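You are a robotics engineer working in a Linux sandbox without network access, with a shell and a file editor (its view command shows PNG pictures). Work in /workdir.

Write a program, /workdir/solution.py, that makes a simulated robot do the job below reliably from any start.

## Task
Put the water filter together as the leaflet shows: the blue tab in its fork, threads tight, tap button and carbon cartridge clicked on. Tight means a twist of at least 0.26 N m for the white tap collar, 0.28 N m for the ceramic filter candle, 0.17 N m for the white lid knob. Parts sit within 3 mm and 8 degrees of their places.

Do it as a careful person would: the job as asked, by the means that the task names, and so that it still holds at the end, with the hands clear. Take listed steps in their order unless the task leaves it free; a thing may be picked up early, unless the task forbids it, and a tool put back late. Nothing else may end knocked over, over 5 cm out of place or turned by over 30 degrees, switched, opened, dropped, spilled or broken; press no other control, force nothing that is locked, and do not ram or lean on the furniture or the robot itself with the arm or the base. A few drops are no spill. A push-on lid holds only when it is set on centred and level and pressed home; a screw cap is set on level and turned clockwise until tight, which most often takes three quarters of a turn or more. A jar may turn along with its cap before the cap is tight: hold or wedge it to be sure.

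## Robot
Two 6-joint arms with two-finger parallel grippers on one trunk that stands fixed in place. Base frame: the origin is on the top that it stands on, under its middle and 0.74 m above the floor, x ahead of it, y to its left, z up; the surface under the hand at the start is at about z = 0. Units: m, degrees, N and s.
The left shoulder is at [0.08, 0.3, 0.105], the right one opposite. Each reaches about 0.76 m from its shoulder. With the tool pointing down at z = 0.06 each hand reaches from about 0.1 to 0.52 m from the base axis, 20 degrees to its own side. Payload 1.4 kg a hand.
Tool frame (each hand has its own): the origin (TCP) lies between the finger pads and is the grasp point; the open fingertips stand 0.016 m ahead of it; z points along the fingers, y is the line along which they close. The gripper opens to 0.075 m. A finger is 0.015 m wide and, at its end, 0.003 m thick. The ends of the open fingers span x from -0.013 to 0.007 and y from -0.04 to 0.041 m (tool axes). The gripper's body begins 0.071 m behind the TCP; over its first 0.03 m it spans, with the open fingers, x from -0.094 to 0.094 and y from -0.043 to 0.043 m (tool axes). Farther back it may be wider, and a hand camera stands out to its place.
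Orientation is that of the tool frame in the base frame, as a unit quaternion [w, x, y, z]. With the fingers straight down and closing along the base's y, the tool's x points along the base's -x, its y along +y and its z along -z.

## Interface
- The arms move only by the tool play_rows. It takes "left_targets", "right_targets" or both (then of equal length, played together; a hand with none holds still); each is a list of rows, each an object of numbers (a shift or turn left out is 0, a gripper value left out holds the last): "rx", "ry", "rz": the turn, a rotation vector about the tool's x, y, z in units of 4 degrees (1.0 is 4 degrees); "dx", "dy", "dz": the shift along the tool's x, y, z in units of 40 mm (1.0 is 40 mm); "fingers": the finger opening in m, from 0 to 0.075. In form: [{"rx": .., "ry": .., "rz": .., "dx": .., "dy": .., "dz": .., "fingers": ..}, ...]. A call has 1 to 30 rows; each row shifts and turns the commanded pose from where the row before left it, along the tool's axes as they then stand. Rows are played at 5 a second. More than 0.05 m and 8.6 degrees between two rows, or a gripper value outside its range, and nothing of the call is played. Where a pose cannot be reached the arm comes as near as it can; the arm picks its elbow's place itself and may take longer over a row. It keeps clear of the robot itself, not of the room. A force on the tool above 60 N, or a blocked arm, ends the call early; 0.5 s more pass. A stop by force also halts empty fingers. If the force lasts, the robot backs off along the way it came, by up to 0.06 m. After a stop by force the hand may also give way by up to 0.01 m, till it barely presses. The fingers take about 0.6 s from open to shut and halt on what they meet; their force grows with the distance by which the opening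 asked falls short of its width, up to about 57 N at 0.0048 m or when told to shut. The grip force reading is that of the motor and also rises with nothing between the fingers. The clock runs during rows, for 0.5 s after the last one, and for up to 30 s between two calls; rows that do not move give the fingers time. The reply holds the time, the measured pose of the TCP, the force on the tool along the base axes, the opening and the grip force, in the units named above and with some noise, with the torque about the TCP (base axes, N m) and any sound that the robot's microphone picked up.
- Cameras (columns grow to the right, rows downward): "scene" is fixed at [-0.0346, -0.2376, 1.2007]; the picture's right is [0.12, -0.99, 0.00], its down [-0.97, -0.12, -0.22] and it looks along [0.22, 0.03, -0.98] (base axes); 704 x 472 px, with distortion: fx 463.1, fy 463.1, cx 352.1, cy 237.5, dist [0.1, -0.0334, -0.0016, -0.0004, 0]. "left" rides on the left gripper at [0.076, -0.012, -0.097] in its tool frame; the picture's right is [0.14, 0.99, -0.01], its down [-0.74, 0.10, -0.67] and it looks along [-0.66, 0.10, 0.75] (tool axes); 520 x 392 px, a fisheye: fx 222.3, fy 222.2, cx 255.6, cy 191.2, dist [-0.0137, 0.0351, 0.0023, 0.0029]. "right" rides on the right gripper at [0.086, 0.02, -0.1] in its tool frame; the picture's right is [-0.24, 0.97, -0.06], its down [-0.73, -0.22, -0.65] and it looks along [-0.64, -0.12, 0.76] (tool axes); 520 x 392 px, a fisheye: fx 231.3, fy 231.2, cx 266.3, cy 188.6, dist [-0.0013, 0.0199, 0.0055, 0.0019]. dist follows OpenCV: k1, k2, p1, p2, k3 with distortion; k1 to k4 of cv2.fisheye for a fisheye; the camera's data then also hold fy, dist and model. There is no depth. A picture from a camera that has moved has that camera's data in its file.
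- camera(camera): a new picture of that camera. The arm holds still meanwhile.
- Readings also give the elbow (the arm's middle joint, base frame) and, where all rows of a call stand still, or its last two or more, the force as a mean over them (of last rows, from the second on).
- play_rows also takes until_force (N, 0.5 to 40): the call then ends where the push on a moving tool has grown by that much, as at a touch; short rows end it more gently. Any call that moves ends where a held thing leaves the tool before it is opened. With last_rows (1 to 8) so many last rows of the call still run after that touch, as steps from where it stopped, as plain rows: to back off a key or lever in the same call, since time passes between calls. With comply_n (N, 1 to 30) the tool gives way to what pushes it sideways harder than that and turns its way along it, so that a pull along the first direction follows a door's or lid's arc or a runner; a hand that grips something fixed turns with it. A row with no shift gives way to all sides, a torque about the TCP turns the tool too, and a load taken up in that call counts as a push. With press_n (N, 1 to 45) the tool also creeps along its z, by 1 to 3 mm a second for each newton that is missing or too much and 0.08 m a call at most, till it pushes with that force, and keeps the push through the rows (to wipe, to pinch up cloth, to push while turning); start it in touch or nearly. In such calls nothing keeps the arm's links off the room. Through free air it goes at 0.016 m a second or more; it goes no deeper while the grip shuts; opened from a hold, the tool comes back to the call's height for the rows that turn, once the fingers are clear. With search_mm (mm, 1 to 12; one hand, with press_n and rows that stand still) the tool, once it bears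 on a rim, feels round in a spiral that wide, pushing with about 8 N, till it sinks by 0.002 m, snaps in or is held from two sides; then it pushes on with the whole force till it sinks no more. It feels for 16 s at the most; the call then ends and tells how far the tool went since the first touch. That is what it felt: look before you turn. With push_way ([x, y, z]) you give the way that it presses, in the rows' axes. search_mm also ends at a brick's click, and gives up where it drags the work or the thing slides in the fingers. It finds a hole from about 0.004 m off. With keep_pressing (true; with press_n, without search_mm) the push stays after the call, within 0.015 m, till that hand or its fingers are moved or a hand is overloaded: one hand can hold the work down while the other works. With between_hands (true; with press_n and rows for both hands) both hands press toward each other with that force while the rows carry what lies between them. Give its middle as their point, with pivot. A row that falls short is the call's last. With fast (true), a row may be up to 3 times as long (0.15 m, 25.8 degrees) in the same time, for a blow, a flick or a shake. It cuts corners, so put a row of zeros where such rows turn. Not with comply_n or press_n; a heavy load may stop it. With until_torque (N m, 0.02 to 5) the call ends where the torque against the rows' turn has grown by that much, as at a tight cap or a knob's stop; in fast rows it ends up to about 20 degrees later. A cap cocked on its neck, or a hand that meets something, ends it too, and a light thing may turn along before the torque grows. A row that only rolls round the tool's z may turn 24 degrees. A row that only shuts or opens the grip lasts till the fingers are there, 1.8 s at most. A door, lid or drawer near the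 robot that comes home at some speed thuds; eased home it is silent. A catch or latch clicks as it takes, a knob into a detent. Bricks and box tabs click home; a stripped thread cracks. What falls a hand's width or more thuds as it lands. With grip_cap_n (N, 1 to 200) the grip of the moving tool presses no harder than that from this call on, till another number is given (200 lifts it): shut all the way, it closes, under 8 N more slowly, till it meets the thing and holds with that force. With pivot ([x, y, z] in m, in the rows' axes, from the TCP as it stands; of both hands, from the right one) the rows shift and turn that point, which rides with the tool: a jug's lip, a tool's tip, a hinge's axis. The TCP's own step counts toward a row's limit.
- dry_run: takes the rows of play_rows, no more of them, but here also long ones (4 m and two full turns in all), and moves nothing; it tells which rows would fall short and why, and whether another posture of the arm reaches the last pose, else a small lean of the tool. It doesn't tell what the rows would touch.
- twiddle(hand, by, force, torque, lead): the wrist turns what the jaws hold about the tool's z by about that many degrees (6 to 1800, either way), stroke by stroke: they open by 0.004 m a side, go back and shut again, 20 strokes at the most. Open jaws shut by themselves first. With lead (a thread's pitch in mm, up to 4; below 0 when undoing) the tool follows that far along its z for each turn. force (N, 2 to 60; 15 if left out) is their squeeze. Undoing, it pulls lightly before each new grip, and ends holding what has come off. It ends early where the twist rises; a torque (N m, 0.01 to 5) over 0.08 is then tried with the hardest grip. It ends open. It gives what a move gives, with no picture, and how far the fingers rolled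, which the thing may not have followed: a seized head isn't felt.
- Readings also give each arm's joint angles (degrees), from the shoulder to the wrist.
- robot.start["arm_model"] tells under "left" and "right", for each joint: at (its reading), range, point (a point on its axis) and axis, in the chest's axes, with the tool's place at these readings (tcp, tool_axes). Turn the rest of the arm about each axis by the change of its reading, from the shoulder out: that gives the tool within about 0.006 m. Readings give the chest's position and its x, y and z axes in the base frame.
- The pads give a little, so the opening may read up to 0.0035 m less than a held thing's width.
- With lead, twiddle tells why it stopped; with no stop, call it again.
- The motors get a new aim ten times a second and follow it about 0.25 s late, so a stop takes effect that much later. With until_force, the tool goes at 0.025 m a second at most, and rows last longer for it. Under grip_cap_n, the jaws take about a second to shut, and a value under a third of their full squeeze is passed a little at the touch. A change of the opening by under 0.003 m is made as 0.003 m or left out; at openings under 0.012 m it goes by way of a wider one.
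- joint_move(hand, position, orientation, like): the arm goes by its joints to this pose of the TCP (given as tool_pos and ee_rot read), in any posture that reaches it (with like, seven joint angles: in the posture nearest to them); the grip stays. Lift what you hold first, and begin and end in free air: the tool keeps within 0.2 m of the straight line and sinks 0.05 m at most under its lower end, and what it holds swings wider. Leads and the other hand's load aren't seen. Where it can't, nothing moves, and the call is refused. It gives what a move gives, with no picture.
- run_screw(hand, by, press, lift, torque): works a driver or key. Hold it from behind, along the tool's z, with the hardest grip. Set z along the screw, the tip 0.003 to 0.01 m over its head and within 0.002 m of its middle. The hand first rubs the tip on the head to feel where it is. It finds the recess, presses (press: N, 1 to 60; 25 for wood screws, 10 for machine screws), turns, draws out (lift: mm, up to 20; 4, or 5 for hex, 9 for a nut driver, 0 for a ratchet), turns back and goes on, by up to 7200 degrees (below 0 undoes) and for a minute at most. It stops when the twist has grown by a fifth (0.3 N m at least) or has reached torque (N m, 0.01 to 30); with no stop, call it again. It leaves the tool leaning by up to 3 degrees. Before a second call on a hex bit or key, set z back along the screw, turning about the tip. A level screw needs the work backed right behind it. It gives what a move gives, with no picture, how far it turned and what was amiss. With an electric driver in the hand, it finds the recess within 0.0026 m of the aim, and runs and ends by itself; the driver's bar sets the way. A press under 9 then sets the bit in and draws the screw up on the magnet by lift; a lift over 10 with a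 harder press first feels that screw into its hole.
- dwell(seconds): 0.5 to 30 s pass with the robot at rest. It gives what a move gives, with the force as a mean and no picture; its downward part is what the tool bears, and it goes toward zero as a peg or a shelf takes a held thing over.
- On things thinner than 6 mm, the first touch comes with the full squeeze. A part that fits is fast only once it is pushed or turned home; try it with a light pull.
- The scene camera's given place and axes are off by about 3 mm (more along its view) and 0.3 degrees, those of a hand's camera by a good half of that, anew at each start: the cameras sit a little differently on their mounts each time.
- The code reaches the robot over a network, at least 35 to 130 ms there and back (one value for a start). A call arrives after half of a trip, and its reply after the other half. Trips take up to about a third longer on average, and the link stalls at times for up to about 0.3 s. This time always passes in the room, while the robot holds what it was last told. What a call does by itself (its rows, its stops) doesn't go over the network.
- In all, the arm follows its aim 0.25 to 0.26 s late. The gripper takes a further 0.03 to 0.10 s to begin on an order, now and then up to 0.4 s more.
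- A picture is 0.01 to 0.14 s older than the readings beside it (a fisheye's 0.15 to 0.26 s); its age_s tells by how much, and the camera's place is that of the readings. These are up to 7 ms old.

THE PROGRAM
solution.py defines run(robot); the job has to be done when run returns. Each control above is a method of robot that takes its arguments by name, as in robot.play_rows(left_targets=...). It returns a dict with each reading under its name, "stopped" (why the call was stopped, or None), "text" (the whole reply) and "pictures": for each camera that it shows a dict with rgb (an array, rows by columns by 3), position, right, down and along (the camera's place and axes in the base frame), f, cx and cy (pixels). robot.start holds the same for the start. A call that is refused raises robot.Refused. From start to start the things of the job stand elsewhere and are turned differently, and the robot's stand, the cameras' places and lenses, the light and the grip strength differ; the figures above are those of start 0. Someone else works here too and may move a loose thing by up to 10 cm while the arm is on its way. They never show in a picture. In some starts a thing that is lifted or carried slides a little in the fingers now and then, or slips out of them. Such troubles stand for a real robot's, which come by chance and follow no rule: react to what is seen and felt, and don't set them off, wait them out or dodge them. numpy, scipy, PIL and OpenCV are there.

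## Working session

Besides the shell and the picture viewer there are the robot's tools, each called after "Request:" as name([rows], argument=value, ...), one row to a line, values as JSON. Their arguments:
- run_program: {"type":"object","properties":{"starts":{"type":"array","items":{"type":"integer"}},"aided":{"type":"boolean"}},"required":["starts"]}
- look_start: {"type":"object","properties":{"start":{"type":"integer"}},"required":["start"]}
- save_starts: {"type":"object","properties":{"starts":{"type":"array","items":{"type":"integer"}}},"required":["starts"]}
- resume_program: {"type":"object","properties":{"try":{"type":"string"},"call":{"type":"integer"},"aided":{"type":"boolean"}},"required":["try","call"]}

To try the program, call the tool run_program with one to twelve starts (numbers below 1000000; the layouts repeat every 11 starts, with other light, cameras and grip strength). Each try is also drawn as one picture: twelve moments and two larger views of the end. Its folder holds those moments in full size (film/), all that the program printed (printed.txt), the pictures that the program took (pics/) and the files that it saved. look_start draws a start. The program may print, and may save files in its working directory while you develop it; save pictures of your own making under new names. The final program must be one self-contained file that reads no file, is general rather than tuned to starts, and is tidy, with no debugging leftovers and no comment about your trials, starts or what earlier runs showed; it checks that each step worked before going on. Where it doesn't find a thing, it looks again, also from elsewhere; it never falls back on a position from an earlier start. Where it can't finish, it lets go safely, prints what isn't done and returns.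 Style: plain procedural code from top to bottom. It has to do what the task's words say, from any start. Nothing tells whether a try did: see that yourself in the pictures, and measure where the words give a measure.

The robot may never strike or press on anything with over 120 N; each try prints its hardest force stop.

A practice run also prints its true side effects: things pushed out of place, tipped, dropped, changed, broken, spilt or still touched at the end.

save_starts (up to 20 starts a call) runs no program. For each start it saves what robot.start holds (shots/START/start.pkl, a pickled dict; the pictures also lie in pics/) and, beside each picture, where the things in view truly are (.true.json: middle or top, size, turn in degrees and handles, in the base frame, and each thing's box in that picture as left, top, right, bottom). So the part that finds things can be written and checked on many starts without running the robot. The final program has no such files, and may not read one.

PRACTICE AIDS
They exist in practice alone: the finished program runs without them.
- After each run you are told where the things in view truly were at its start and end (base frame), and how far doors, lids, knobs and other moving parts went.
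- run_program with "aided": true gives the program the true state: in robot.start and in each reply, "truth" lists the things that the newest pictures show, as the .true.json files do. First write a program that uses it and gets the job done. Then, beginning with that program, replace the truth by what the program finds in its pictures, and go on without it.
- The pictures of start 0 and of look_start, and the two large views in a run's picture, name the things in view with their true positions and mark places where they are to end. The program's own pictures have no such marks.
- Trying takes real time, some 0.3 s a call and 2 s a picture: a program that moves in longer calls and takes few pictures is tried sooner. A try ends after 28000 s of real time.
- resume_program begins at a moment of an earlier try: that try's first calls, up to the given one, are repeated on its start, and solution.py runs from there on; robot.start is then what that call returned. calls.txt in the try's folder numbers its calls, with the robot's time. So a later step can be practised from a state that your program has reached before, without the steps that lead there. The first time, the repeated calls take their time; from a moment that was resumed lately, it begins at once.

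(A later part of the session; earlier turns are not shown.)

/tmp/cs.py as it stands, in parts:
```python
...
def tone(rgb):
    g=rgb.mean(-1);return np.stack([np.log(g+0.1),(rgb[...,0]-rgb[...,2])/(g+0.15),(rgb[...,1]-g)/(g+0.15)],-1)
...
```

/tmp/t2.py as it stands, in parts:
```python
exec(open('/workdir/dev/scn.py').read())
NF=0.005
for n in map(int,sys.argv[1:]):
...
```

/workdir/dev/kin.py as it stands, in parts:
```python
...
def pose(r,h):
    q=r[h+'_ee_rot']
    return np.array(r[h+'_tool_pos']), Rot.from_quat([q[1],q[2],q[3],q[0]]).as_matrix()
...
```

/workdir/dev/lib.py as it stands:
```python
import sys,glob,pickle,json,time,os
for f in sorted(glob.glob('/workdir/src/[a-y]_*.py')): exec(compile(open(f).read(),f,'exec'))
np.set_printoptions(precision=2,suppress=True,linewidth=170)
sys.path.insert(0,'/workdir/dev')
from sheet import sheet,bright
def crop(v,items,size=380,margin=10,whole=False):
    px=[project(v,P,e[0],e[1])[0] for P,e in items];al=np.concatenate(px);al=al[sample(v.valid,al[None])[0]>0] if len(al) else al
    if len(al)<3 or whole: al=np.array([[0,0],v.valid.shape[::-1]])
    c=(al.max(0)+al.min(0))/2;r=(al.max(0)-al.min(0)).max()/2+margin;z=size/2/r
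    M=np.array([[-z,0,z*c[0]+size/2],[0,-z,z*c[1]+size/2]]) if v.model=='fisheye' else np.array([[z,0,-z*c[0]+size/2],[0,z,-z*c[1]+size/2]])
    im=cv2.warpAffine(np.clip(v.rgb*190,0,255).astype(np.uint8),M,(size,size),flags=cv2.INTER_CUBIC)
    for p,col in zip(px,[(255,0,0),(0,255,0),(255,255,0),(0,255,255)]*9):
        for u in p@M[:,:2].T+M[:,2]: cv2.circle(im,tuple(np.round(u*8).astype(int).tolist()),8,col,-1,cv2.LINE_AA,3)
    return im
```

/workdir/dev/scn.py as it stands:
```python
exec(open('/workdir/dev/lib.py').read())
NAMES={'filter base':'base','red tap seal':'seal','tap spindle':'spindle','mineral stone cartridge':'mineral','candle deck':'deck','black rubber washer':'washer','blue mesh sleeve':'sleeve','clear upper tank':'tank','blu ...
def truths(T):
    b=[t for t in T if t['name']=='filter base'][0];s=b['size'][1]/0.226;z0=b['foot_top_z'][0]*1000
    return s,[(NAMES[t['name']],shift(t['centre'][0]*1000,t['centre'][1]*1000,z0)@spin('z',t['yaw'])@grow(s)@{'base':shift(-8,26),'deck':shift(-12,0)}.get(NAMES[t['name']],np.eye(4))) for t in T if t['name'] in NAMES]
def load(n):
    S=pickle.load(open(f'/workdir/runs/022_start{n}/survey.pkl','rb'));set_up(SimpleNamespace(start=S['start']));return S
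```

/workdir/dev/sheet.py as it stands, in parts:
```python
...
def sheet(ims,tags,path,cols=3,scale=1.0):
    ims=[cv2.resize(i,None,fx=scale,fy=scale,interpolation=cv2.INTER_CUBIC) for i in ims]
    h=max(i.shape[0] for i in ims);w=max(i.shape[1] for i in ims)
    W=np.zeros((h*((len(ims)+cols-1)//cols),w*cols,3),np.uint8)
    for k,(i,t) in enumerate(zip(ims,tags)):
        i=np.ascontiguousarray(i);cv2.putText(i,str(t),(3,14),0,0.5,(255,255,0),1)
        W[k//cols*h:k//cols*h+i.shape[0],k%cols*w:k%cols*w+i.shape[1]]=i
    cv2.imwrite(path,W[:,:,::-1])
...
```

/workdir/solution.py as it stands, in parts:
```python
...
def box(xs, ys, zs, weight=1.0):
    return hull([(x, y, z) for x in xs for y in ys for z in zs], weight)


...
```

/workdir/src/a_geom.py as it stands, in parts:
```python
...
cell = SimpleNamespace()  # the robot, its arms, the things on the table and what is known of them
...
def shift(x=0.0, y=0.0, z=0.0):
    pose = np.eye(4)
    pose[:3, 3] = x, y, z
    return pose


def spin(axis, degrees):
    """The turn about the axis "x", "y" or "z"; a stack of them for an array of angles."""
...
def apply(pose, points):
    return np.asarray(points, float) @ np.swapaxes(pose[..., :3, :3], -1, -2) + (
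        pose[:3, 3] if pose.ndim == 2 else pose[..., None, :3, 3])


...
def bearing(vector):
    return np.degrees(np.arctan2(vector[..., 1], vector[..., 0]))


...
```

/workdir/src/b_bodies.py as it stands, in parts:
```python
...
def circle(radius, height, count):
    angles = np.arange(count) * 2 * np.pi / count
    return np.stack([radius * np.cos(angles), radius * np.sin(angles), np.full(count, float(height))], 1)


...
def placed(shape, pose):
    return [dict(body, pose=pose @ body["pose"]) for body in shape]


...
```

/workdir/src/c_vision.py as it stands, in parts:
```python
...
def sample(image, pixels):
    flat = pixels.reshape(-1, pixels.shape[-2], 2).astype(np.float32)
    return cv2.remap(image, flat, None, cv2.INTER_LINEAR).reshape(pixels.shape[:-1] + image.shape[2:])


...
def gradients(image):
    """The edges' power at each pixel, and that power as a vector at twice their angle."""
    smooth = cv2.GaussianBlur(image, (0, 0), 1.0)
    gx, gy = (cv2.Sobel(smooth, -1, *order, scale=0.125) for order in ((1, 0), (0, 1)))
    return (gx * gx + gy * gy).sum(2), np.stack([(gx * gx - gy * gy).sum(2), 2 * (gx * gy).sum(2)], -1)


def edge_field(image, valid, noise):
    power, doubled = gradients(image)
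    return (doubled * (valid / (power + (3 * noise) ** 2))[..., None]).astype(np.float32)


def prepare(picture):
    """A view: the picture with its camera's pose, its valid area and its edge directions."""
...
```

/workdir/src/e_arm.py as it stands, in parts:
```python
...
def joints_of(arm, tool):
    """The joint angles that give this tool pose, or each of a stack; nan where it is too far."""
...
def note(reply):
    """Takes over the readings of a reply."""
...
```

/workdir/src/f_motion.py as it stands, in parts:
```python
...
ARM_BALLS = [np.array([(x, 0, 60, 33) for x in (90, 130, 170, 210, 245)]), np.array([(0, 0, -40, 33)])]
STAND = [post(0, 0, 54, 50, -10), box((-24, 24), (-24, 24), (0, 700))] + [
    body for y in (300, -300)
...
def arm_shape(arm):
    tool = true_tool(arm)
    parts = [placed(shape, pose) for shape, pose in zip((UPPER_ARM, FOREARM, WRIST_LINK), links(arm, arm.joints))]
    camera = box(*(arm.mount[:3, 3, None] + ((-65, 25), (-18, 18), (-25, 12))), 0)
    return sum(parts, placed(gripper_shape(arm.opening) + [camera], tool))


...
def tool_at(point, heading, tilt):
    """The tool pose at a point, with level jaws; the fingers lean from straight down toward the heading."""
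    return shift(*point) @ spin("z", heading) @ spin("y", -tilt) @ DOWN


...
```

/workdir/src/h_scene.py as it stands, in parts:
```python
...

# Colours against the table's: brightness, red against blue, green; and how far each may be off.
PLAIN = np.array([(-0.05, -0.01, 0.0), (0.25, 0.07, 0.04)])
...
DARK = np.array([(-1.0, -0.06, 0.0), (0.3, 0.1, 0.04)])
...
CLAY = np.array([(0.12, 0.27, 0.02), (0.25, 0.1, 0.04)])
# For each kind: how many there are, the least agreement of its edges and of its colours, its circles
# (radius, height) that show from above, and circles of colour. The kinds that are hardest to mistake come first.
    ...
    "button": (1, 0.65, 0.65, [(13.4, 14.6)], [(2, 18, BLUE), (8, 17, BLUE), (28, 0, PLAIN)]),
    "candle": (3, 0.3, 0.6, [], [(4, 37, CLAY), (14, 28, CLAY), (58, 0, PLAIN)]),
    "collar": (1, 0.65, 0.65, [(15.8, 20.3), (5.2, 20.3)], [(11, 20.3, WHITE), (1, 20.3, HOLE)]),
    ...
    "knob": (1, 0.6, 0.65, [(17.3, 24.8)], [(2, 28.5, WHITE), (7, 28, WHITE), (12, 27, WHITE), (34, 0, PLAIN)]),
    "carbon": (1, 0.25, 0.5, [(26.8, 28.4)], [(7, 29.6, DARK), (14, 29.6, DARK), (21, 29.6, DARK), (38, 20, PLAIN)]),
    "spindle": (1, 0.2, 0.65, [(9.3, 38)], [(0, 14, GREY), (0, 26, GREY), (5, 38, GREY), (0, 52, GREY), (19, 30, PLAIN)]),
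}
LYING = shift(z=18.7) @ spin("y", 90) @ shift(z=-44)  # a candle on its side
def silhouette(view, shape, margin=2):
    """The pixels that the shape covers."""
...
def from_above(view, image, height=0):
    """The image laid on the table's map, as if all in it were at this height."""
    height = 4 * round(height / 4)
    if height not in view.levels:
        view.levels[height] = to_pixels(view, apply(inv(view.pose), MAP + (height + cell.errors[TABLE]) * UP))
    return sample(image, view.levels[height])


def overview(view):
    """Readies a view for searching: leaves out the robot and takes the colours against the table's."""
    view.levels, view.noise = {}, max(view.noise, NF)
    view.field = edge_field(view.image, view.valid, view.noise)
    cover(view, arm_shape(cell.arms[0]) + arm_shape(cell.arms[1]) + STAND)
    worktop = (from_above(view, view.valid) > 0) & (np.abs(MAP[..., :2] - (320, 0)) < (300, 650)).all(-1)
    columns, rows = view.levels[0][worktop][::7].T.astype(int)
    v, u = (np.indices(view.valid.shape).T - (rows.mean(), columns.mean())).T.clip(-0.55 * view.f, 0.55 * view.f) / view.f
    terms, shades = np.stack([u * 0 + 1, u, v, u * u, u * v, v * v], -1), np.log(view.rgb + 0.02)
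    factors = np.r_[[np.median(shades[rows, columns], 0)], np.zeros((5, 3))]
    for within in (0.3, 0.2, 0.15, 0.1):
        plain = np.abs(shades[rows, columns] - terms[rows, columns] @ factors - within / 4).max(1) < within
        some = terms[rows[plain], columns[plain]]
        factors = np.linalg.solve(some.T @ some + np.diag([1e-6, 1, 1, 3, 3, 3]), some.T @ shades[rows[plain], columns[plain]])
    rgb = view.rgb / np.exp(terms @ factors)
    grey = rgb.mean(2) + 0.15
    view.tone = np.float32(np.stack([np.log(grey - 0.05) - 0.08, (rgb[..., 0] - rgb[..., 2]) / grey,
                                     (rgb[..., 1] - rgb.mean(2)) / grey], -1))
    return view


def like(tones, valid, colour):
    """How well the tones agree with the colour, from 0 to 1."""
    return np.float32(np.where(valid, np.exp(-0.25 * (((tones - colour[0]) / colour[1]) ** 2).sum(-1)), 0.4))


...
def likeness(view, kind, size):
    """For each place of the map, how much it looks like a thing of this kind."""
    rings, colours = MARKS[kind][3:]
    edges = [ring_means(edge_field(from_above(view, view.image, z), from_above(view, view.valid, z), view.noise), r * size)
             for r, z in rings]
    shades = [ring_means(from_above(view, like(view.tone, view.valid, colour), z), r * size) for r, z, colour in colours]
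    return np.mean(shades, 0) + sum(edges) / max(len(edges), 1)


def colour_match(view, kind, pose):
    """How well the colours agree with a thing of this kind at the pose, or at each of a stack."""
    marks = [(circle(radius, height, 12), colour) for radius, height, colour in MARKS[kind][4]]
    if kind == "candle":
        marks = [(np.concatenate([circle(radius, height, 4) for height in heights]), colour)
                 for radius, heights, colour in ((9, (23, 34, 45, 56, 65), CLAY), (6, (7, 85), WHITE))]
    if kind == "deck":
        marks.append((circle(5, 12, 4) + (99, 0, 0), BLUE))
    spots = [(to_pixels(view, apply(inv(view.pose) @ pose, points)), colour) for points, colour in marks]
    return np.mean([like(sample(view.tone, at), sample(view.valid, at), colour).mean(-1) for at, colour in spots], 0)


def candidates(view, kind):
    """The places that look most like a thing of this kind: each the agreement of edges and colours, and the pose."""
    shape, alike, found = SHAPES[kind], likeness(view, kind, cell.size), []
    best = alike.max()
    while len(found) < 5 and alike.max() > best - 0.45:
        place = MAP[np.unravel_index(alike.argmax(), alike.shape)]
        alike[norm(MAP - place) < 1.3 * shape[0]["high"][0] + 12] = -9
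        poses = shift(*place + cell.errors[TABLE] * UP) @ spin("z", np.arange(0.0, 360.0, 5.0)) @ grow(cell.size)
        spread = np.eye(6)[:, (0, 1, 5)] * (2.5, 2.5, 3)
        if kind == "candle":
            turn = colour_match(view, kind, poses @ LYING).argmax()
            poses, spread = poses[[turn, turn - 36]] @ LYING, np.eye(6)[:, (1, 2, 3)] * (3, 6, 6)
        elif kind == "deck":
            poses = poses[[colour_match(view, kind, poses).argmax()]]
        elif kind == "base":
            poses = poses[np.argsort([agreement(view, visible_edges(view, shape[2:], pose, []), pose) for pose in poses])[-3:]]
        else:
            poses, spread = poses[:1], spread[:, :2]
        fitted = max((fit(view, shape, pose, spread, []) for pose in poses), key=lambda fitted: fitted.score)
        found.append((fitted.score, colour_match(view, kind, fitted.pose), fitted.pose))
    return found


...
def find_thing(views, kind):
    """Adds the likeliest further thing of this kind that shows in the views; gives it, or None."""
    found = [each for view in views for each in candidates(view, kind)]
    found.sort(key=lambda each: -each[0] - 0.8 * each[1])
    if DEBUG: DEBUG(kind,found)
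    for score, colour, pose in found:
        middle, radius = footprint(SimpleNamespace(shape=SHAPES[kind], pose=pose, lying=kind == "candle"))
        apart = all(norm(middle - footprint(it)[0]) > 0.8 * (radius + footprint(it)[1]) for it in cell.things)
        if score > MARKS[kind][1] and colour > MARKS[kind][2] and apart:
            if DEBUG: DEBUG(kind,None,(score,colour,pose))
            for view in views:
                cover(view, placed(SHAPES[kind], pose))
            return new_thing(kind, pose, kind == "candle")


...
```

```bash
cd /workdir; python3 - <<'E'
import re
p='src/h_scene.py';s=open(p).read()
a=s.index('# Colours against');b=s.index('# For each kind')
s=s[:a]+'''# Colours against the table's: brightness, red against blue, green, and roughness; and how far each may be off.
PLAIN = np.array([(-0.05, -0.01, 0.0, 0), (0.3, 0.08, 0.04, 9)])
WHITE = np.array([(0.2, 0.03, 0.0, 0), (0.22, 0.07, 0.04, 9)])
STEEL = np.array([(-0.5, -0.08, 0.0, 0.2), (0.35, 0.09, 0.04, 0.1)])
GREY = np.array([(-0.55, -0.03, 0.0, 0), (0.3, 0.09, 0.04, 9)])
MOTTLED = np.array([(-0.65, -0.04, 0.0, 0.42), (0.7, 0.1, 0.04, 0.12)])
BLACK = np.array([(-1.25, -0.12, 0.0, 0), (0.3, 0.12, 0.05, 9)])
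HOLE = np.array([(-1.6, -0.2, 0.0, 0), (0.55, 0.3, 0.12, 9)])
BLUE = np.array([(-0.47, -0.96, -0.06, 0), (0.35, 0.25, 0.12, 9)])
MESH = np.array([(-0.42, -0.44, -0.03, 0), (0.4, 0.2, 0.06, 9)])
GLASS = np.array([(-0.15, -0.15, 0.01, 0), (0.25, 0.12, 0.05, 9)])
RED = np.array([(-0.55, 0.42, -0.12, 0), (0.3, 0.22, 0.07, 9)])
CLAY = np.array([(0.12, 0.27, 0.02, 0), (0.25, 0.1, 0.04, 9)])
'''+s[b:]
s=s.replace('''(1, 0.25, 0.5, [(26.8, 28.4)], [(7, 29.6, DARK), (14, 29.6, DARK), (21, 29.6, DARK), (38, 20, PLAIN)])''','''(1, 0.22, 0.6, [(26.8, 28.4)], [(8, 29.6, MOTTLED), (20, 29.6, MOTTLED), (40, 20, PLAIN)])''')
s=s.replace("[(0, 14, GREY), (0, 26, GREY), (5, 38, GREY), (0, 52, GREY), (19, 30, PLAIN)]","[(0, 14, STEEL), (0, 26, STEEL), (5, 38, STEEL), (0, 52, STEEL), (19, 30, PLAIN)]")
s=s.replace('''    view.levels, view.noise = {}, max(view.noise, NF)
    view.field = edge_field(view.image, view.valid, view.noise)
''','''    view.levels = {}
''')
s=s.replace('''    view.tone = np.float32(np.stack([np.log(grey - 0.05) - 0.08, (rgb[..., 0] - rgb[..., 2]) / grey,
                                     (rgb[..., 1] - rgb.mean(2)) / grey], -1))
''','''    bright = np.log(grey - 0.05) - 0.08
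    rough = np.sqrt(np.abs(ndimage.gaussian_filter(bright ** 2, 2.5) - ndimage.gaussian_filter(bright, 2.5) ** 2))
    view.tone = np.float32(np.stack([bright, (rgb[..., 0] - rgb[..., 2]) / grey, (rgb[..., 1] - rgb.mean(2)) / grey, rough], -1))
''')
s=s.replace("    return np.mean(shades, 0) + sum(edges) / max(len(edges), 1)","    return 1.5 * np.abs(np.prod(shades, 0)) ** (1 / len(shades)) + sum(edges) / max(len(edges), 1)")
s=s.replace('''    return np.mean([like(sample(view.tone, at), sample(view.valid, at), colour).mean(-1) for at, colour in spots], 0)''','''    shades = [like(sample(view.tone, at), sample(view.valid, at), colour).mean(-1) for at, colour in spots]
    return np.prod(shades, 0) ** (1 / len(shades))''')
s=s.replace("alike.max() > best - 0.45","alike.max() > best - 0.6").replace("-each[0] - 0.8 * each[1]","-each[0] - each[1]")
open(p,'w').write(s)
E
export OMP_NUM_THREADS=1; python3 /tmp/t2.py 0 1 2 3 4 5 > /tmp/o1 2>&1 & python3 /tmp/t2.py 6 7 8 9 10 > /tmp/o2 2>&1; wait; cat /tmp/o1 /tmp/o2 | sed 's/array//g; s/\(lid\|dec\|sle\|was\|but\|col\|min\|bas\|tan\)[0-9]*+[7-9][0-9]*\*[-0-9/d]* //g' | cut -c1-330
python3 - <<'E'
import cv2,numpy as np,sys
sys.path.insert(0,'dev');from sheet import sheet
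ims=[cv2.imread(f'/tmp/scene{n}.png')[250:750,300:1200,::-1] for n in (7,1)]
sheet(ims,[7,1],'/tmp/m.png',cols=2,scale=1)
E
```

```text
== 0 size 0.996 1.0 20.3 sea71+91*11 can53+76 can50+74 kno83+90 car58+70*7 spi42+82*7
  MISSING washer [(0.58, 0.61, ([ 356., -831.])), (0.55, 0.63, ([ 355., -832.]))]
  MISSING candle [(0.35, 0.38, ([ 152., -364.])), (0.2, 0.51, ([121., -30.]))]
== 1 size 0.977 1.0 19.1 sea79+93*6 can66+92 can59+75 can64+65 kno60+82 car45+69*3 spi41+65WRONG(669,84)
== 2 size 0.894 0.898 18.6 sea76+90*5 can61+83 can59+83 can53+86 kno97+87 car52+75*4 spi57+80*9
== 3 size 0.944 0.956 18.5 sea74+66*8 can63+87 can48+69 can44+70*7 kno97+92 car32+66*6 spi49+93*6
  MISSING washer [(0.7, 0.47, ([ 137., -318.])), (0.7, 0.4, ([ 139., -318.]))]
== 4 size 0.949 0.96 19.0 sea86+93*5 can74+94 can73+74 can57+76 kno97+96 car42+77*6 spi29+73WRONG(248,352)
== 5 size 0.869 0.885 17.9 sea83+92*6 can71+77 can59+69 kno92+93 car59+69*5 spi51+83*8
  MISSING candle [(0.4, 0.59, ([523., 211.])), (0.33, 0.47, ([152., 342.]))]
== 6 size 0.969 0.969 18.8 sea81+91*9 can54+91 can60+85 can57+79 spi42+93*9
  MISSING knob [(0.46, 0.83, ([620., 199.])), (0.46, 0.82, ([ 210., -577.]))]
  MISSING carbon [(0.41, 0.61, ([203., 158.])), (0.4, 0.6, ([ 206., -139.]))]
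== 7 size 0.965 0.978 19.2 sea81+97*4 can73+86 can57+86 kno93+94 car51+75*7 spi26+79*8
  MISSING candle [(0.23, 0.63, ([205., -68.])), (0.22, 0.6, ([286., -27.]))]
== 8 size 0.872 0.894 17.9 sea68+91*13 can61+91 can55+86 can54+84 kno96+95 car51+77*9 spi46+91*14
== 9 size 0.946 0.969 19.6 sle91+67*8 sea78+89*12 can60+72*12 can55+74 can52+69 kno94+95 car39+72*9 spi43+82WRONG(175,494)
== 10 size 0.937 0.947 19.4 lid80+59*1 sea47+67*3 can67+93 can70+89*5 can62+91 kno86+91 car41+79*4
  MISSING sleeve [(0.76, 0.42, ([141., -49.])), (0.75, 0.42, ([141., -50.]))]
  MISSING spindle [(0.3, 0.64, ([318., -86.])), (0.17, 0.73, ([785., 432.]))]
```

View /tmp/m.png

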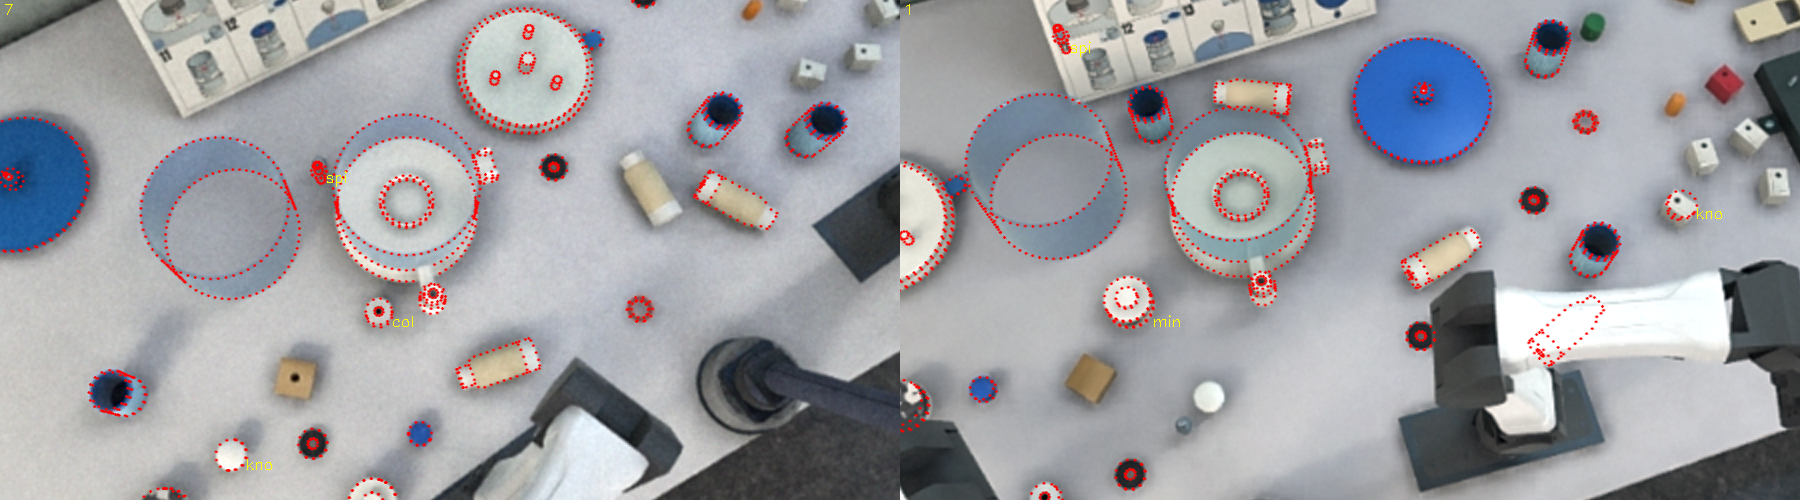

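```bash
cd /workdir; cat > /tmp/t3.py <<'E'
exec(open('/workdir/dev/scn.py').read())
ims=[];tags=[]
for n in (1,7):
    S=load(n)
    for reply,pic in((S['start'],S['start']['pictures']['scene']),(S['reply'],S['scene'])):
        note(reply);v=overview(prepare(pic));im=np.clip(v.rgb*200,0,255).astype(np.uint8);im[v.valid==0,0]//=2;ims.append(im);tags.append(n)
    print(v.pose[:3,3])
cell.size=0.97
for c in candidates(v,'candle'): print(c[:2],apply(c[2],(0,0,44)),bearing(c[2][:3,2]))
sheet(ims,tags,'/tmp/m.png',cols=2)
E
python3 /tmp/t3.py
```

```text
[-155.8  -30.3 1440.2]
[ 125.7  381.3 1125.3]
(0.5679799628279064, np.float32(0.8579275)) [177.61 216.18  18.14] 73.74369896728406
(0.21121630312145198, np.float32(0.627445)) [244.7  -52.44  18.14] 21.659409412501788
(0.31230148509015615, np.float32(0.56592476)) [ 167.87 -117.05   18.14] 0.00446381971873822
(0.24907543624961065, np.float32(0.40024412)) [ 394.22 -501.83   18.14] 14.357997624551373
(0.12834286337158654, np.float32(0.3025694)) [ 462.52 -522.74   18.14] -148.7341715916539
```

View /tmp/m.png

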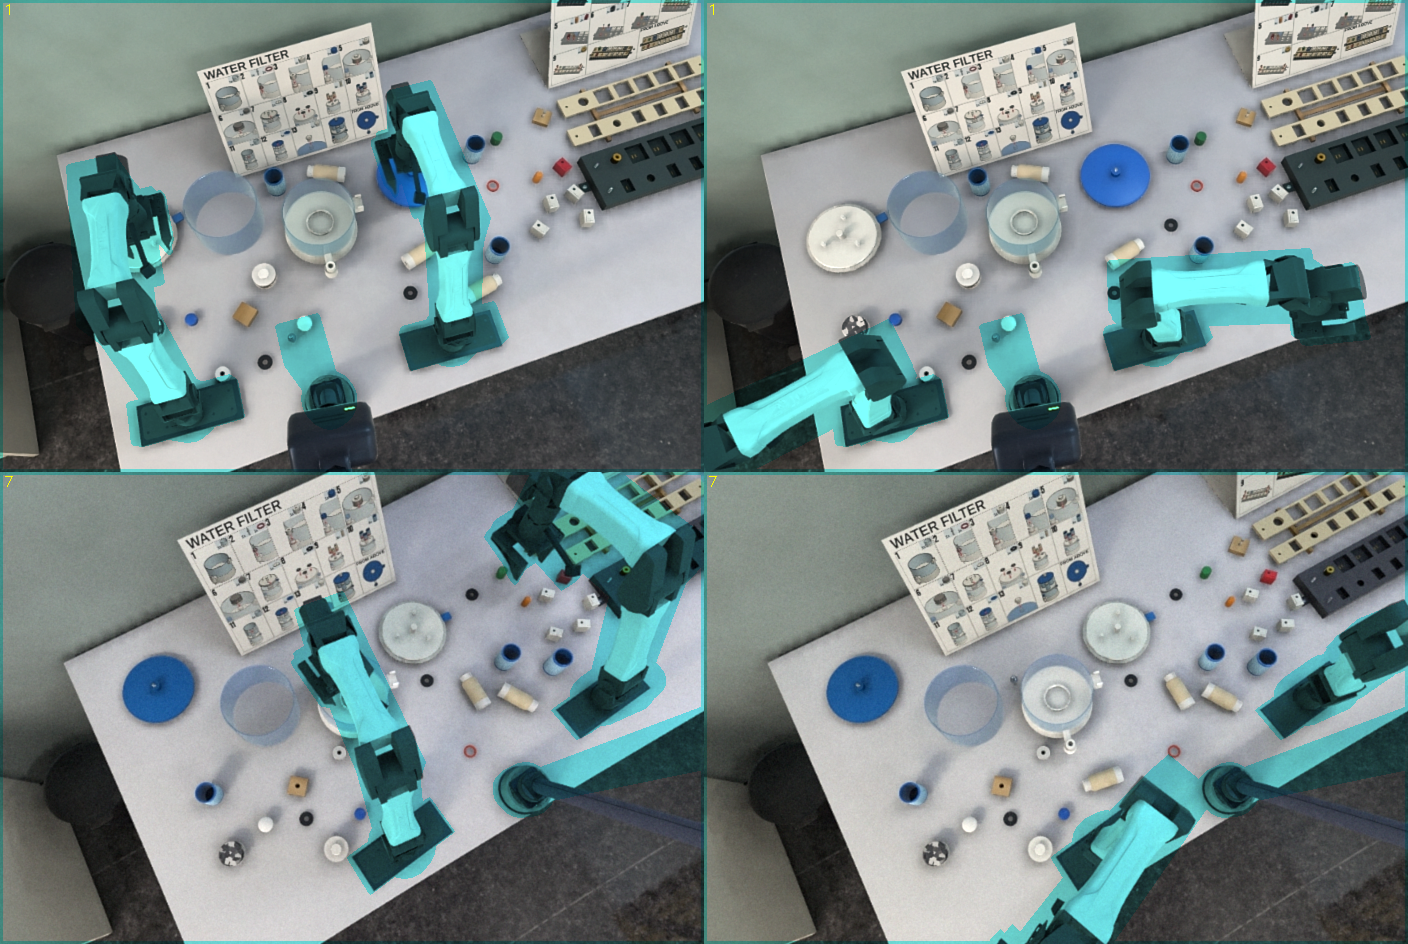

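```bash
cd /workdir; python3 - <<'E'
p='src/f_motion.py';s=open(p).read()
s=s.replace("box((-24, 24), (-24, 24), (0, 700))] + [","dict(box((-24, 24), (-24, 24), (0, 700)), clear=True)] + [")
open(p,'w').write(s)
p='src/h_scene.py';s=open(p).read()
s=s.replace("STEEL = np.array([(-0.5, -0.08, 0.0, 0.2), (0.35, 0.09, 0.04, 0.1)])\n","").replace("STEEL","GREY").replace("GREY = np.array([(-0.55, -0.03, 0.0, 0), (0.3, 0.09, 0.04, 9)])","GREY = np.array([(-0.53, -0.07, 0.0, 0), (0.28, 0.09, 0.04, 9)])")
s=s.replace('''        marks = [(np.concatenate([circle(radius, height, 4) for height in heights]), colour)
                 for radius, heights, colour in ((9, (23, 34, 45, 56, 65), CLAY), (6, (7, 85), WHITE))]
''','''        marks = [(np.array([(-10, y, z) for y in across for z in along]), colour) for across, along, colour
                 in (((-11, 0, 11), (20, 32, 44, 56, 68), CLAY), ((-7, 7), (7, 84), WHITE))]
''')
s=s.replace('''            turn = colour_match(view, kind, poses @ LYING).argmax()
            poses, spread = poses[[turn, turn - 36]] @ LYING, np.eye(6)[:, (1, 2, 3)] * (3, 6, 6)
''','''            poses = np.concatenate([shift(x, y) @ poses[:36] for x in range(-18, 19, 4) for y in range(-18, 19, 4)])
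            pose = poses[colour_match(view, kind, poses @ LYING).argmax()]
            poses, spread = pose @ spin("z", np.array([0, 180])) @ LYING, np.eye(6)[:, (1, 2, 3)] * (3, 4, 5)
''')
s=s.replace('"candle": (3, 0.3, 0.6','"candle": (3, 0.3, 0.55')
s=s.replace('''    return view


def like(''','''    sharp = gradients(np.float32(rgb))[0] > (SH) ** 2
    view.busy = sharp | (np.abs(ndimage.gaussian_filter(view.tone[..., :3], (1, 1, 0)) - (-0.3, -0.03, 0)) > (0.5, 0.15, 0.07)).any(-1)
    return view


def clutter_in(views):
    """Where the table is not bare: in the last view that shows each place, and where none does."""
    busy, unseen = np.zeros(MAP.shape[:2], bool), np.ones(MAP.shape[:2], bool)
    for view in views:
        seen = from_above(view, view.valid) > 0
        busy, unseen = busy | (from_above(view, np.uint8(view.busy) * view.valid) > 0), unseen & ~seen
    return busy, unseen


def like(''')
open(p,'w').write(s)
E
sed -i 's/^NF=0.005/SH=0.07/' /tmp/t2.py
cat >> /tmp/t2.py <<'E'
    for v in V:
        for t in cell.things: v.valid[silhouette(v,placed(t.shape,t.pose),4)]=0
    busy,unseen=clutter_in(V);im=np.clip(from_above(V[1],V[1].rgb)*200,0,255).astype(np.uint8);im[busy,1]//=3;im[unseen,0]//=2
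    cv2.imwrite(f'/tmp/clut{n}.png',im[::-1,::-1,::-1])
E
export OMP_NUM_THREADS=1; python3 /tmp/t2.py 0 1 2 3 4 5 > /tmp/o1 2>&1 & python3 /tmp/t2.py 6 7 8 9 10 > /tmp/o2 2>&1; wait; cat /tmp/o1 /tmp/o2 | sed 's/array//g; s/\(lid\|dec\|sle\|was\|but\|col\|min\|bas\|tan\)[0-9]*+[7-9][0-9]*\*[-0-9/d]* //g' | cut -c1-330
python3 - <<'E'
import cv2,numpy as np,sys
sys.path.insert(0,'dev');from sheet import sheet
N=(0,1,3,5,7,10)
sheet([cv2.imread(f'/tmp/clut{n}.png')[:,:,::-1] for n in N],N,'/tmp/m.png',cols=2,scale=1)
E
```

```text
== 0 size 0.996 1.0 18.6 was87+69*9 sea70+91*11 can53+75 can50+72 kno83+90 car58+70*7 spi42+83*7
  MISSING candle [(0.41, 0.46, ([ 180., -432.])), (0.23, 0.52, ([ 645., -872.]))]
== 1 size 0.977 1.0 17.8 sea79+93*6 can66+92 can86+64 can45+87 kno97+93 car45+69*3 spi37+81*1
== 2 size 0.894 0.898 18.0 sea76+90*5 can62+86 can62+85 can52+81 kno97+87 car52+75*4 spi57+81*9
== 3 size 0.944 0.956 18.6 sea74+66*8 can63+82 can47+79*7 can48+78 kno97+92 car32+66*6 spi49+92*6
  MISSING washer [(0.7, 0.45, ([ 137., -318.])), (0.52, 0.61, ([ 228., -659.]))]
== 4 size 0.949 0.96 18.4 sea86+93*5 can74+92 can78+69 can57+88 kno97+96 car42+77*6 spi43+78*5
== 5 size 0.869 0.885 18.0 sea83+92*6 can73+73 can60+71 can56+75 kno92+93 car59+69*5 spi51+82*8
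== 6 size 0.969 0.969 17.0 sea81+91*9 can58+87 can61+83 can61+75 spi42+95*9
  MISSING knob [(0.46, 0.83, ([620., 199.])), (0.46, 0.82, ([ 210., -577.]))]
  MISSING carbon [(0.41, 0.61, ([203., 158.])), (0.4, 0.6, ([ 206., -139.]))]
== 7 size 0.965 0.978 18.3 sea81+97*4 can73+81 can69+80 can57+79 kno93+94 car51+75*7 spi26+87*8
== 8 size 0.872 0.894 17.3 sea68+91*13 can62+93 can61+85 can48+87 kno96+95 car51+77*9 spi46+91*14
== 9 size 0.946 0.969 19.5 sle91+67*8 sea78+89*12 can85+67 can61+83*12 can60+84 kno94+95 car39+72*9 spi38+85*12
== 10 size 0.937 0.947 19.5 lid80+59*1 sea47+67*3 can71+92 can69+91*5 can65+92 kno91+86 car41+79*4 spi31+72*13
  MISSING sleeve [(0.76, 0.42, ([141., -49.])), (0.75, 0.42, ([141., -50.]))]
```

View /tmp/m.png

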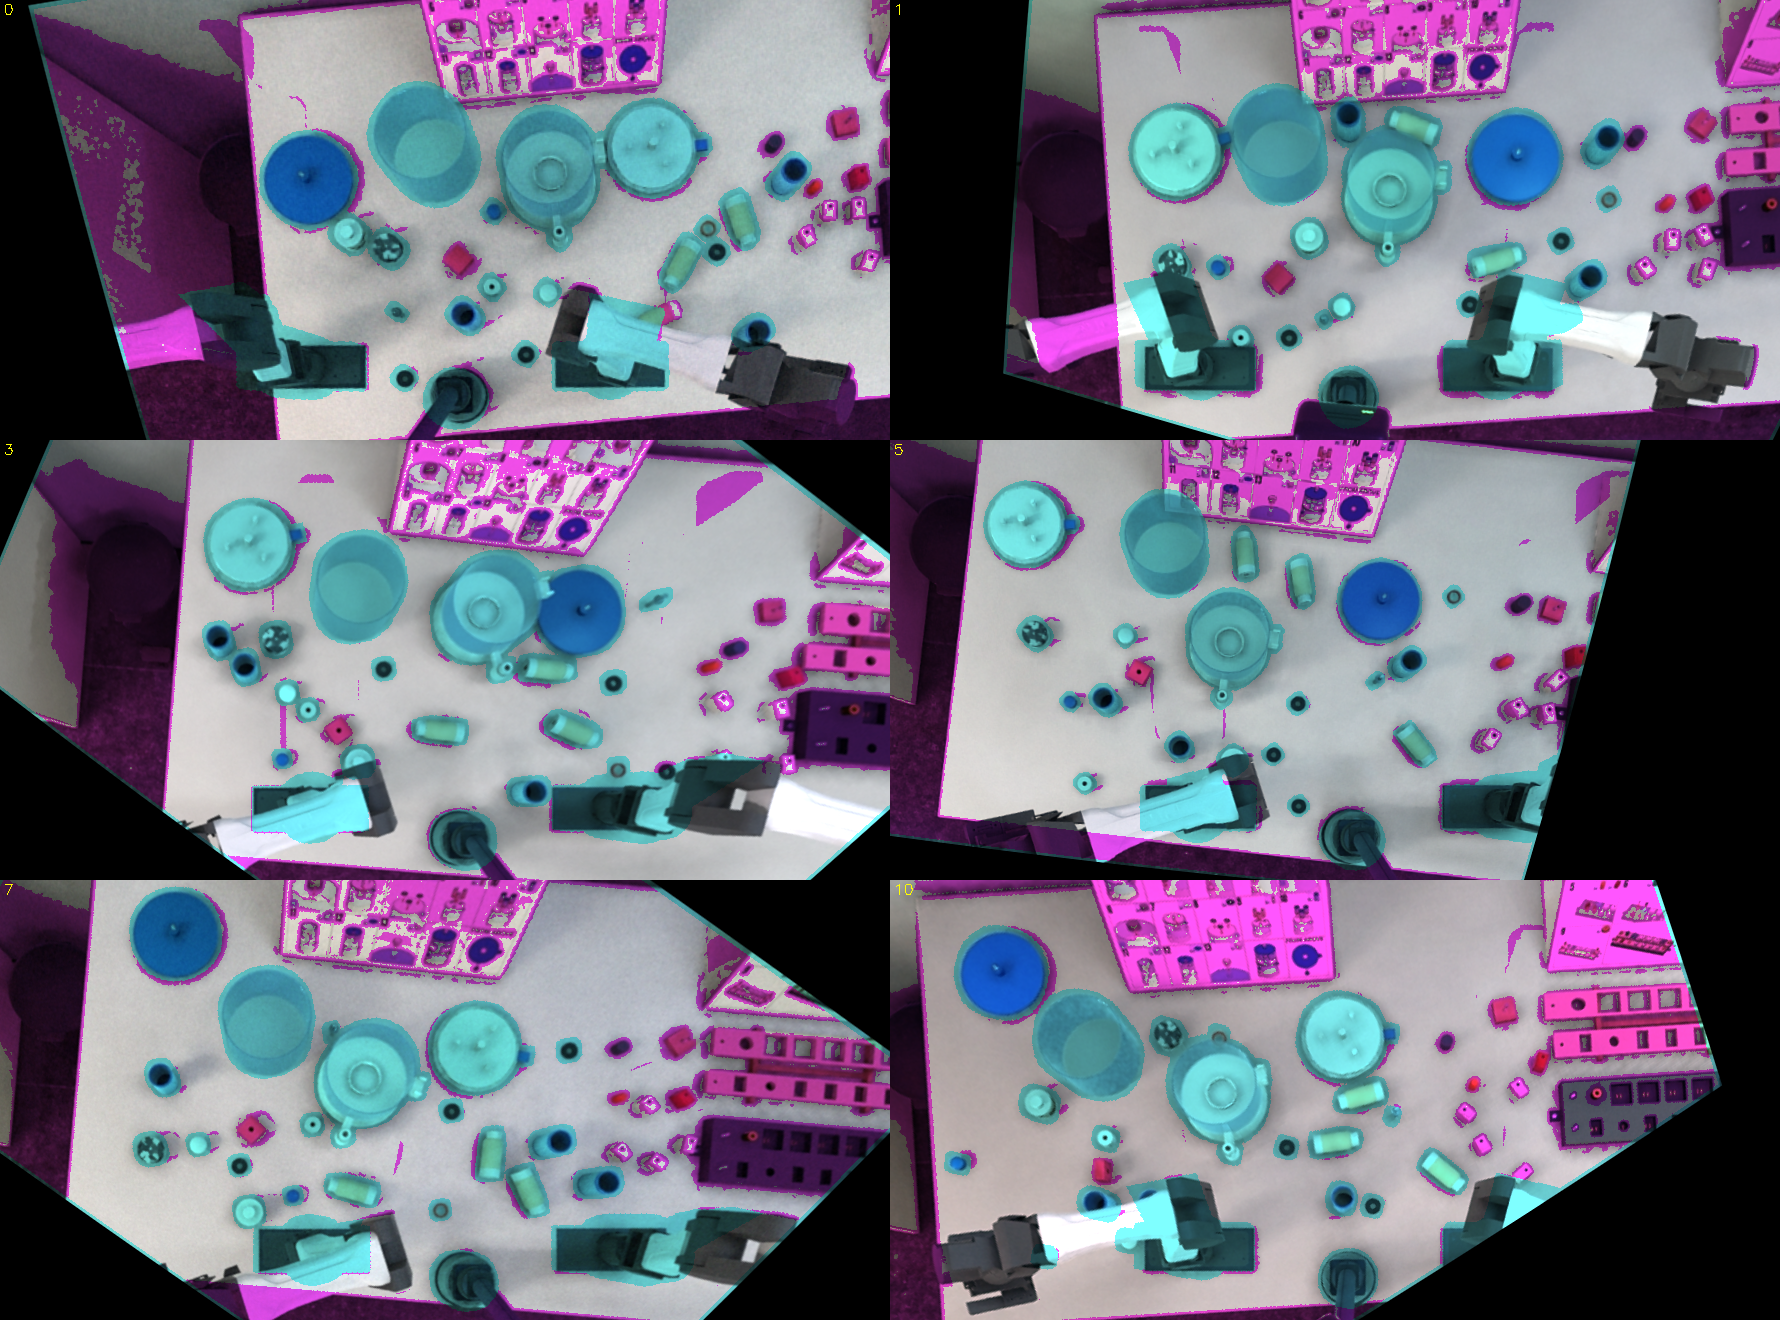

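```bash
cd /workdir; cat > /tmp/t4.py <<'E'
exec(open('/workdir/dev/scn.py').read())
import itertools
poses=[(h,r,z,t) for h in (-25,35,60,85,105,130) for r,z,t in ((270,250,40),(350,250,40),(420,240,50))]
zone=(np.abs(MAP[...,:2]-(260,0))<(210,650)).all(-1)
for y in (300,-300): zone&=(np.abs(MAP[...,:2]-(62,y))>(62,128)).any(-1)
H={}
for n in range(11):
    S=load(n);v=prepare(S['scene']);v.levels={}
    def hid(): return ndimage.binary_dilation(from_above(v,np.uint8(silhouette(v,arm_shape(cell.arms[0])+arm_shape(cell.arms[1]),0)),12)>0,iterations=5)[zone][::5]
    H.setdefault('s',[]).append(hid())
    for p in poses:
        for a in cell.arms: a.joints=joints_of(a,a.foot@spin('z',p[0]*a.side)@tool_at((p[1],0,p[2]),0,p[3]))
        H.setdefault(p,[]).append(hid())
H={k:np.array(x) for k,x in H.items()}
for m in (1,2,3):
    R=sorted((round(100*np.all([H['s']]+[H[p] for p in c],0).mean(),2),c) for c in itertools.combinations(poses,m));print(*R[:4],sep='\n')
print(100*np.all([H['s'],H[105,270,250,40]],0).mean(),100*np.all([H['s'],H[105,350,250,40],H[60,350,250,40]],0).mean(),100*np.all([H['s'],H[130,350,250,40],H[60,350,250,40]],0).mean())
E
python3 /tmp/t4.py
```

```text
(np.float64(97.16), ((-25, 270, 250, 40),))
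(np.float64(97.16), ((-25, 350, 250, 40),))
(np.float64(97.16), ((-25, 420, 240, 50),))
(np.float64(97.16), ((35, 270, 250, 40),))
(np.float64(97.16), ((-25, 270, 250, 40), (-25, 350, 250, 40)))
(np.float64(97.16), ((-25, 270, 250, 40), (-25, 420, 240, 50)))
(np.float64(97.16), ((-25, 270, 250, 40), (35, 270, 250, 40)))
(np.float64(97.16), ((-25, 270, 250, 40), (35, 350, 250, 40)))
(np.float64(97.16), ((-25, 270, 250, 40), (-25, 350, 250, 40), (-25, 420, 240, 50)))
(np.float64(97.16), ((-25, 270, 250, 40), (-25, 350, 250, 40), (35, 270, 250, 40)))
(np.float64(97.16), ((-25, 270, 250, 40), (-25, 350, 250, 40), (35, 350, 250, 40)))
(np.float64(97.16), ((-25, 270, 250, 40), (-25, 350, 250, 40), (35, 420, 240, 50)))
97.16195220775101 97.16195220775101 97.16195220775101
```

```bash
cd /workdir; sed -i 's/arm_shape(cell.arms\[1\]),0))/arm_shape(cell.arms[1]),1))/' /tmp/t4.py; python3 /tmp/t4.py | sed 's/np.float64//'
```

```text
((0.92), ((130, 420, 240, 50),))
((1.29), ((105, 420, 240, 50),))
((1.49), ((85, 420, 240, 50),))
((1.71), ((85, 350, 250, 40),))
((0.6), ((35, 270, 250, 40), (130, 420, 240, 50)))
((0.76), ((60, 270, 250, 40), (130, 420, 240, 50)))
((0.9), ((-25, 270, 250, 40), (130, 420, 240, 50)))
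((0.9), ((85, 270, 250, 40), (130, 420, 240, 50)))
((0.59), ((35, 270, 250, 40), (60, 270, 250, 40), (130, 420, 240, 50)))
((0.6), ((-25, 270, 250, 40), (35, 270, 250, 40), (130, 420, 240, 50)))
((0.6), ((-25, 350, 250, 40), (35, 270, 250, 40), (130, 420, 240, 50)))
((0.6), ((-25, 420, 240, 50), (35, 270, 250, 40), (130, 420, 240, 50)))
3.6566946277878514 1.6084553853696166 1.6250373996517777
```

```bash
cd /workdir; cat exp/e7.py exp/e8.py exp/e9.py exp/e4.py | cut -c1-260; cat exp/e3.py | cut -c1-200 | head -40
```

```text
def experiment(robot):
    restore(robot,'/workdir/runs/014_start6/collar_on.pkl');base=the('base');arm=cell.arms[0];thing=arm.load;plan=cell.plan;kind='collar';seat=seat_of(kind)
    def z(): return (true_tool(arm)@thing.hold)[:3,3]-(base.pose@seat)[:3,3]
    def yaw(): snap(arm);P([(c,t,y) for c,t,y,z in truth('collar')+truth('base')])
    top=z()[2]
    for k in range(14):
        set_fingers(arm,arm.opening+9,3);arm.load=None
        g=lambda t: grasp_of(kind,shift(z=top)@base.pose@seat,t,20,1)
        if k==0: move(arm,g(plan.put-70))
        play(arm,rows_through(arm,joints_for(arm,np.array([g(t) for t in np.linspace(-40 if k else plan.put-70,80,16)]))))
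        locate(snap(arm),base);move(arm,g(80))
        thing.hold=inv(true_tool(arm))@shift(z=top)@base.pose@seat
        set_fingers(arm,0,5,grip_cap_n=57);arm.load=thing;a0=azim(arm)
        st=play(arm,turn_rows(arm,(base.pose@seat)[:3,3],-120),press_n=5,push_way=down(arm),until_torque=0.15)
        top=z()[2];P('stroke',wrap(azim(arm)-a0),z(),arm.force,arm.torque*100,ff(arm));yaw()
        if st: break
    keep('tight.pkl')
    for k in range(14):
        play(arm,turn_rows(arm,(base.pose@seat)[:3,3],-4)+[{'dx':0}]*2,press_n=8,push_way=down(arm));P(wrap(azim(arm)-a0),z(),arm.force,arm.torque*100,sounds())
        if k%3==2: yaw()
def experiment(robot):
    restore(robot,'/workdir/runs/015_start6/tight.pkl');base=the('base');arm=cell.arms[0];thing=arm.load;plan=cell.plan;kind='collar';seat=seat_of(kind)
    def yaw(): snap(arm);P([(c,t,y) for c,t,y,z in truth('collar')+truth('base')])
    a0=azim(arm)
    for k in range(5):
        play(arm,turn_rows(arm,(base.pose@seat)[:3,3],-4)+[{'dx':0}]*2);P(wrap(azim(arm)-a0),arm.force,arm.torque*100,sounds())
        if arm.torque[2]>0.42: break
    set_fingers(arm,arm.opening+12);arm.load=None;rise(arm,35)
    seated(arm,thing,base,seat);merge(thing,base,seat);keep('collar.pkl')
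    kind='button'
    thing=the(kind);seat=seat_of(kind);spec=PARTS[kind];plan=best(thing,base,seat);arm=plan.arm
    pick(thing,plan);P('picked',arm.opening,ff(arm),'width',spec.width*size_of(thing.pose))
    goal=align(arm,base,seat,plan.put,spec.rim-spec.seat+6,0.7)
    def z(): return (true_tool(arm)@thing.hold)[:3,3]-(base.pose@seat)[:3,3]
    cell.plan=plan;keep('button_above.pkl')
    for f in (4,4,8,12,16,20,25,30):
        press(arm,f,5);P(f,z(),arm.force,sounds());snap(arm);show(kind)
        if sounds() or truth('base')[0][1]>3: break
    print(cell.reply['text'],cell.reply.keys())
    set_fingers(arm,arm.opening+12);arm.load=None;rise(arm,35)
    seated(arm,thing,base,seat);merge(thing,base,seat);keep('button.pkl')
def experiment(robot):
    restore(robot,'/workdir/runs/016_start6/button_above.pkl');base=the('base');arm=cell.arms[0];thing=arm.load;plan=cell.plan;kind='button';seat=seat_of(kind)
    def z(): return (true_tool(arm)@thing.hold)[:3,3]-(base.pose@seat)[:3,3]
    press(arm,8,12);P(z(),arm.force);g=true_tool(arm)
    for k in range(4):
        move(arm,shift(z=3)@true_tool(arm),rest=3);P('pull',z(),arm.force);snap(arm);show(kind)
    press(arm,12,12);P(z(),arm.force)
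    set_fingers(arm,arm.opening+12);arm.load=None;rise(arm,30);s=size_of(base.pose)
    def at(z,tilt=20): return base.pose@shift(0,TAP_Y,z)@grow(1/s)@spin('z',plan.put)@spin('y',-tilt)@DOWN@shift(-6,0,-16.5)
    set_fingers(arm,6);move(arm,at(128))
    for f in (10,20,25,30,35,40):
        press(arm,f,5);P(f,true_tool(arm)[:3,3]-at(123)[:3,3],arm.force);snap(arm);show(kind)
        if truth('base')[0][1]>2: break
    rise(arm,35);set_fingers(arm,45)
    seated(arm,thing,base,seat);merge(thing,base,seat@shift(z=2.4));keep('button.pkl')
def experiment(robot):
    restore(robot,'/workdir/runs/011_start6/seal.pkl');base=the('base');arm=cell.arms[1]
    base.shape=SHAPES['base'];s=size_of(base.pose);seat=seat_of('seal')
    thing=SimpleNamespace(kind='seal',shape=SHAPES['seal'])
    def at(z,tilt=0): return base.pose@shift(0,TAP_Y,z)@grow(1/s)@spin('z',100)@spin('y',-tilt)@DOWN@shift(-0.5,0,-16.5)
    P(joints_for(arm,at(100)),joints_for(arm,at(76)))
    move(arm,at(102));set_fingers(arm,22.2*s);watch(base,3)
    for k in range(2):
        locate(snap(arm),base);P(true_tool(arm)[:3,3]-at(102)[:3,3],arm.opening);move(arm,at(102))
    for z in (94,91,88,85,82,79,76,74,72):
        move(arm,at(z),stride=4,rest=2);P(z,true_tool(arm)[:3,3]-at(z)[:3,3],arm.force,arm.opening)
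        if z in(88,79,72): snap(arm);show('seal')
        if arm.force[2]>25: break
    rise(arm,35);set_fingers(arm,45)
    seated(arm,thing,base,seat);merge(thing,base,seat);keep('seal.pkl')
def experiment(robot):
    restore(robot,'/workdir/runs/009_start6/state.pkl');base=the('base')
    kind='seal'
    thing=the(kind);seat=seat_of(kind);spec=PARTS[kind];plan=best(thing,base,seat);arm=plan.arm
    pick(thing,plan);P('picked',arm.opening,ff(arm),'width',spec.width*size_of(thing.pose))
    goal=align(arm,base,seat,plan.put,spec.rim-spec.seat+6,0.6)
    keep('above.pkl')
    h=(spec.rim-spec.seat)*size_of(base.pose)
    for z in (h+1,h-2,h-6,2):
        move(arm,shift(z=z)@goal,stride=3);v=snap(arm);h0=thing.hold.copy();g=check_hold(v);thing.hold,h1=h0,thing.hold
        P('at',z,true_tool(arm)[:3,3]-goal[:3,3],arm.force,g and g.score,offset_of(inv(h0)@h1));show(kind)
    set_fingers(arm,arm.opening+12);arm.load=None;rise(arm,35)
    seated(arm,thing,base,seat);merge(thing,base,seat);keep(f'{kind}.pkl')
```

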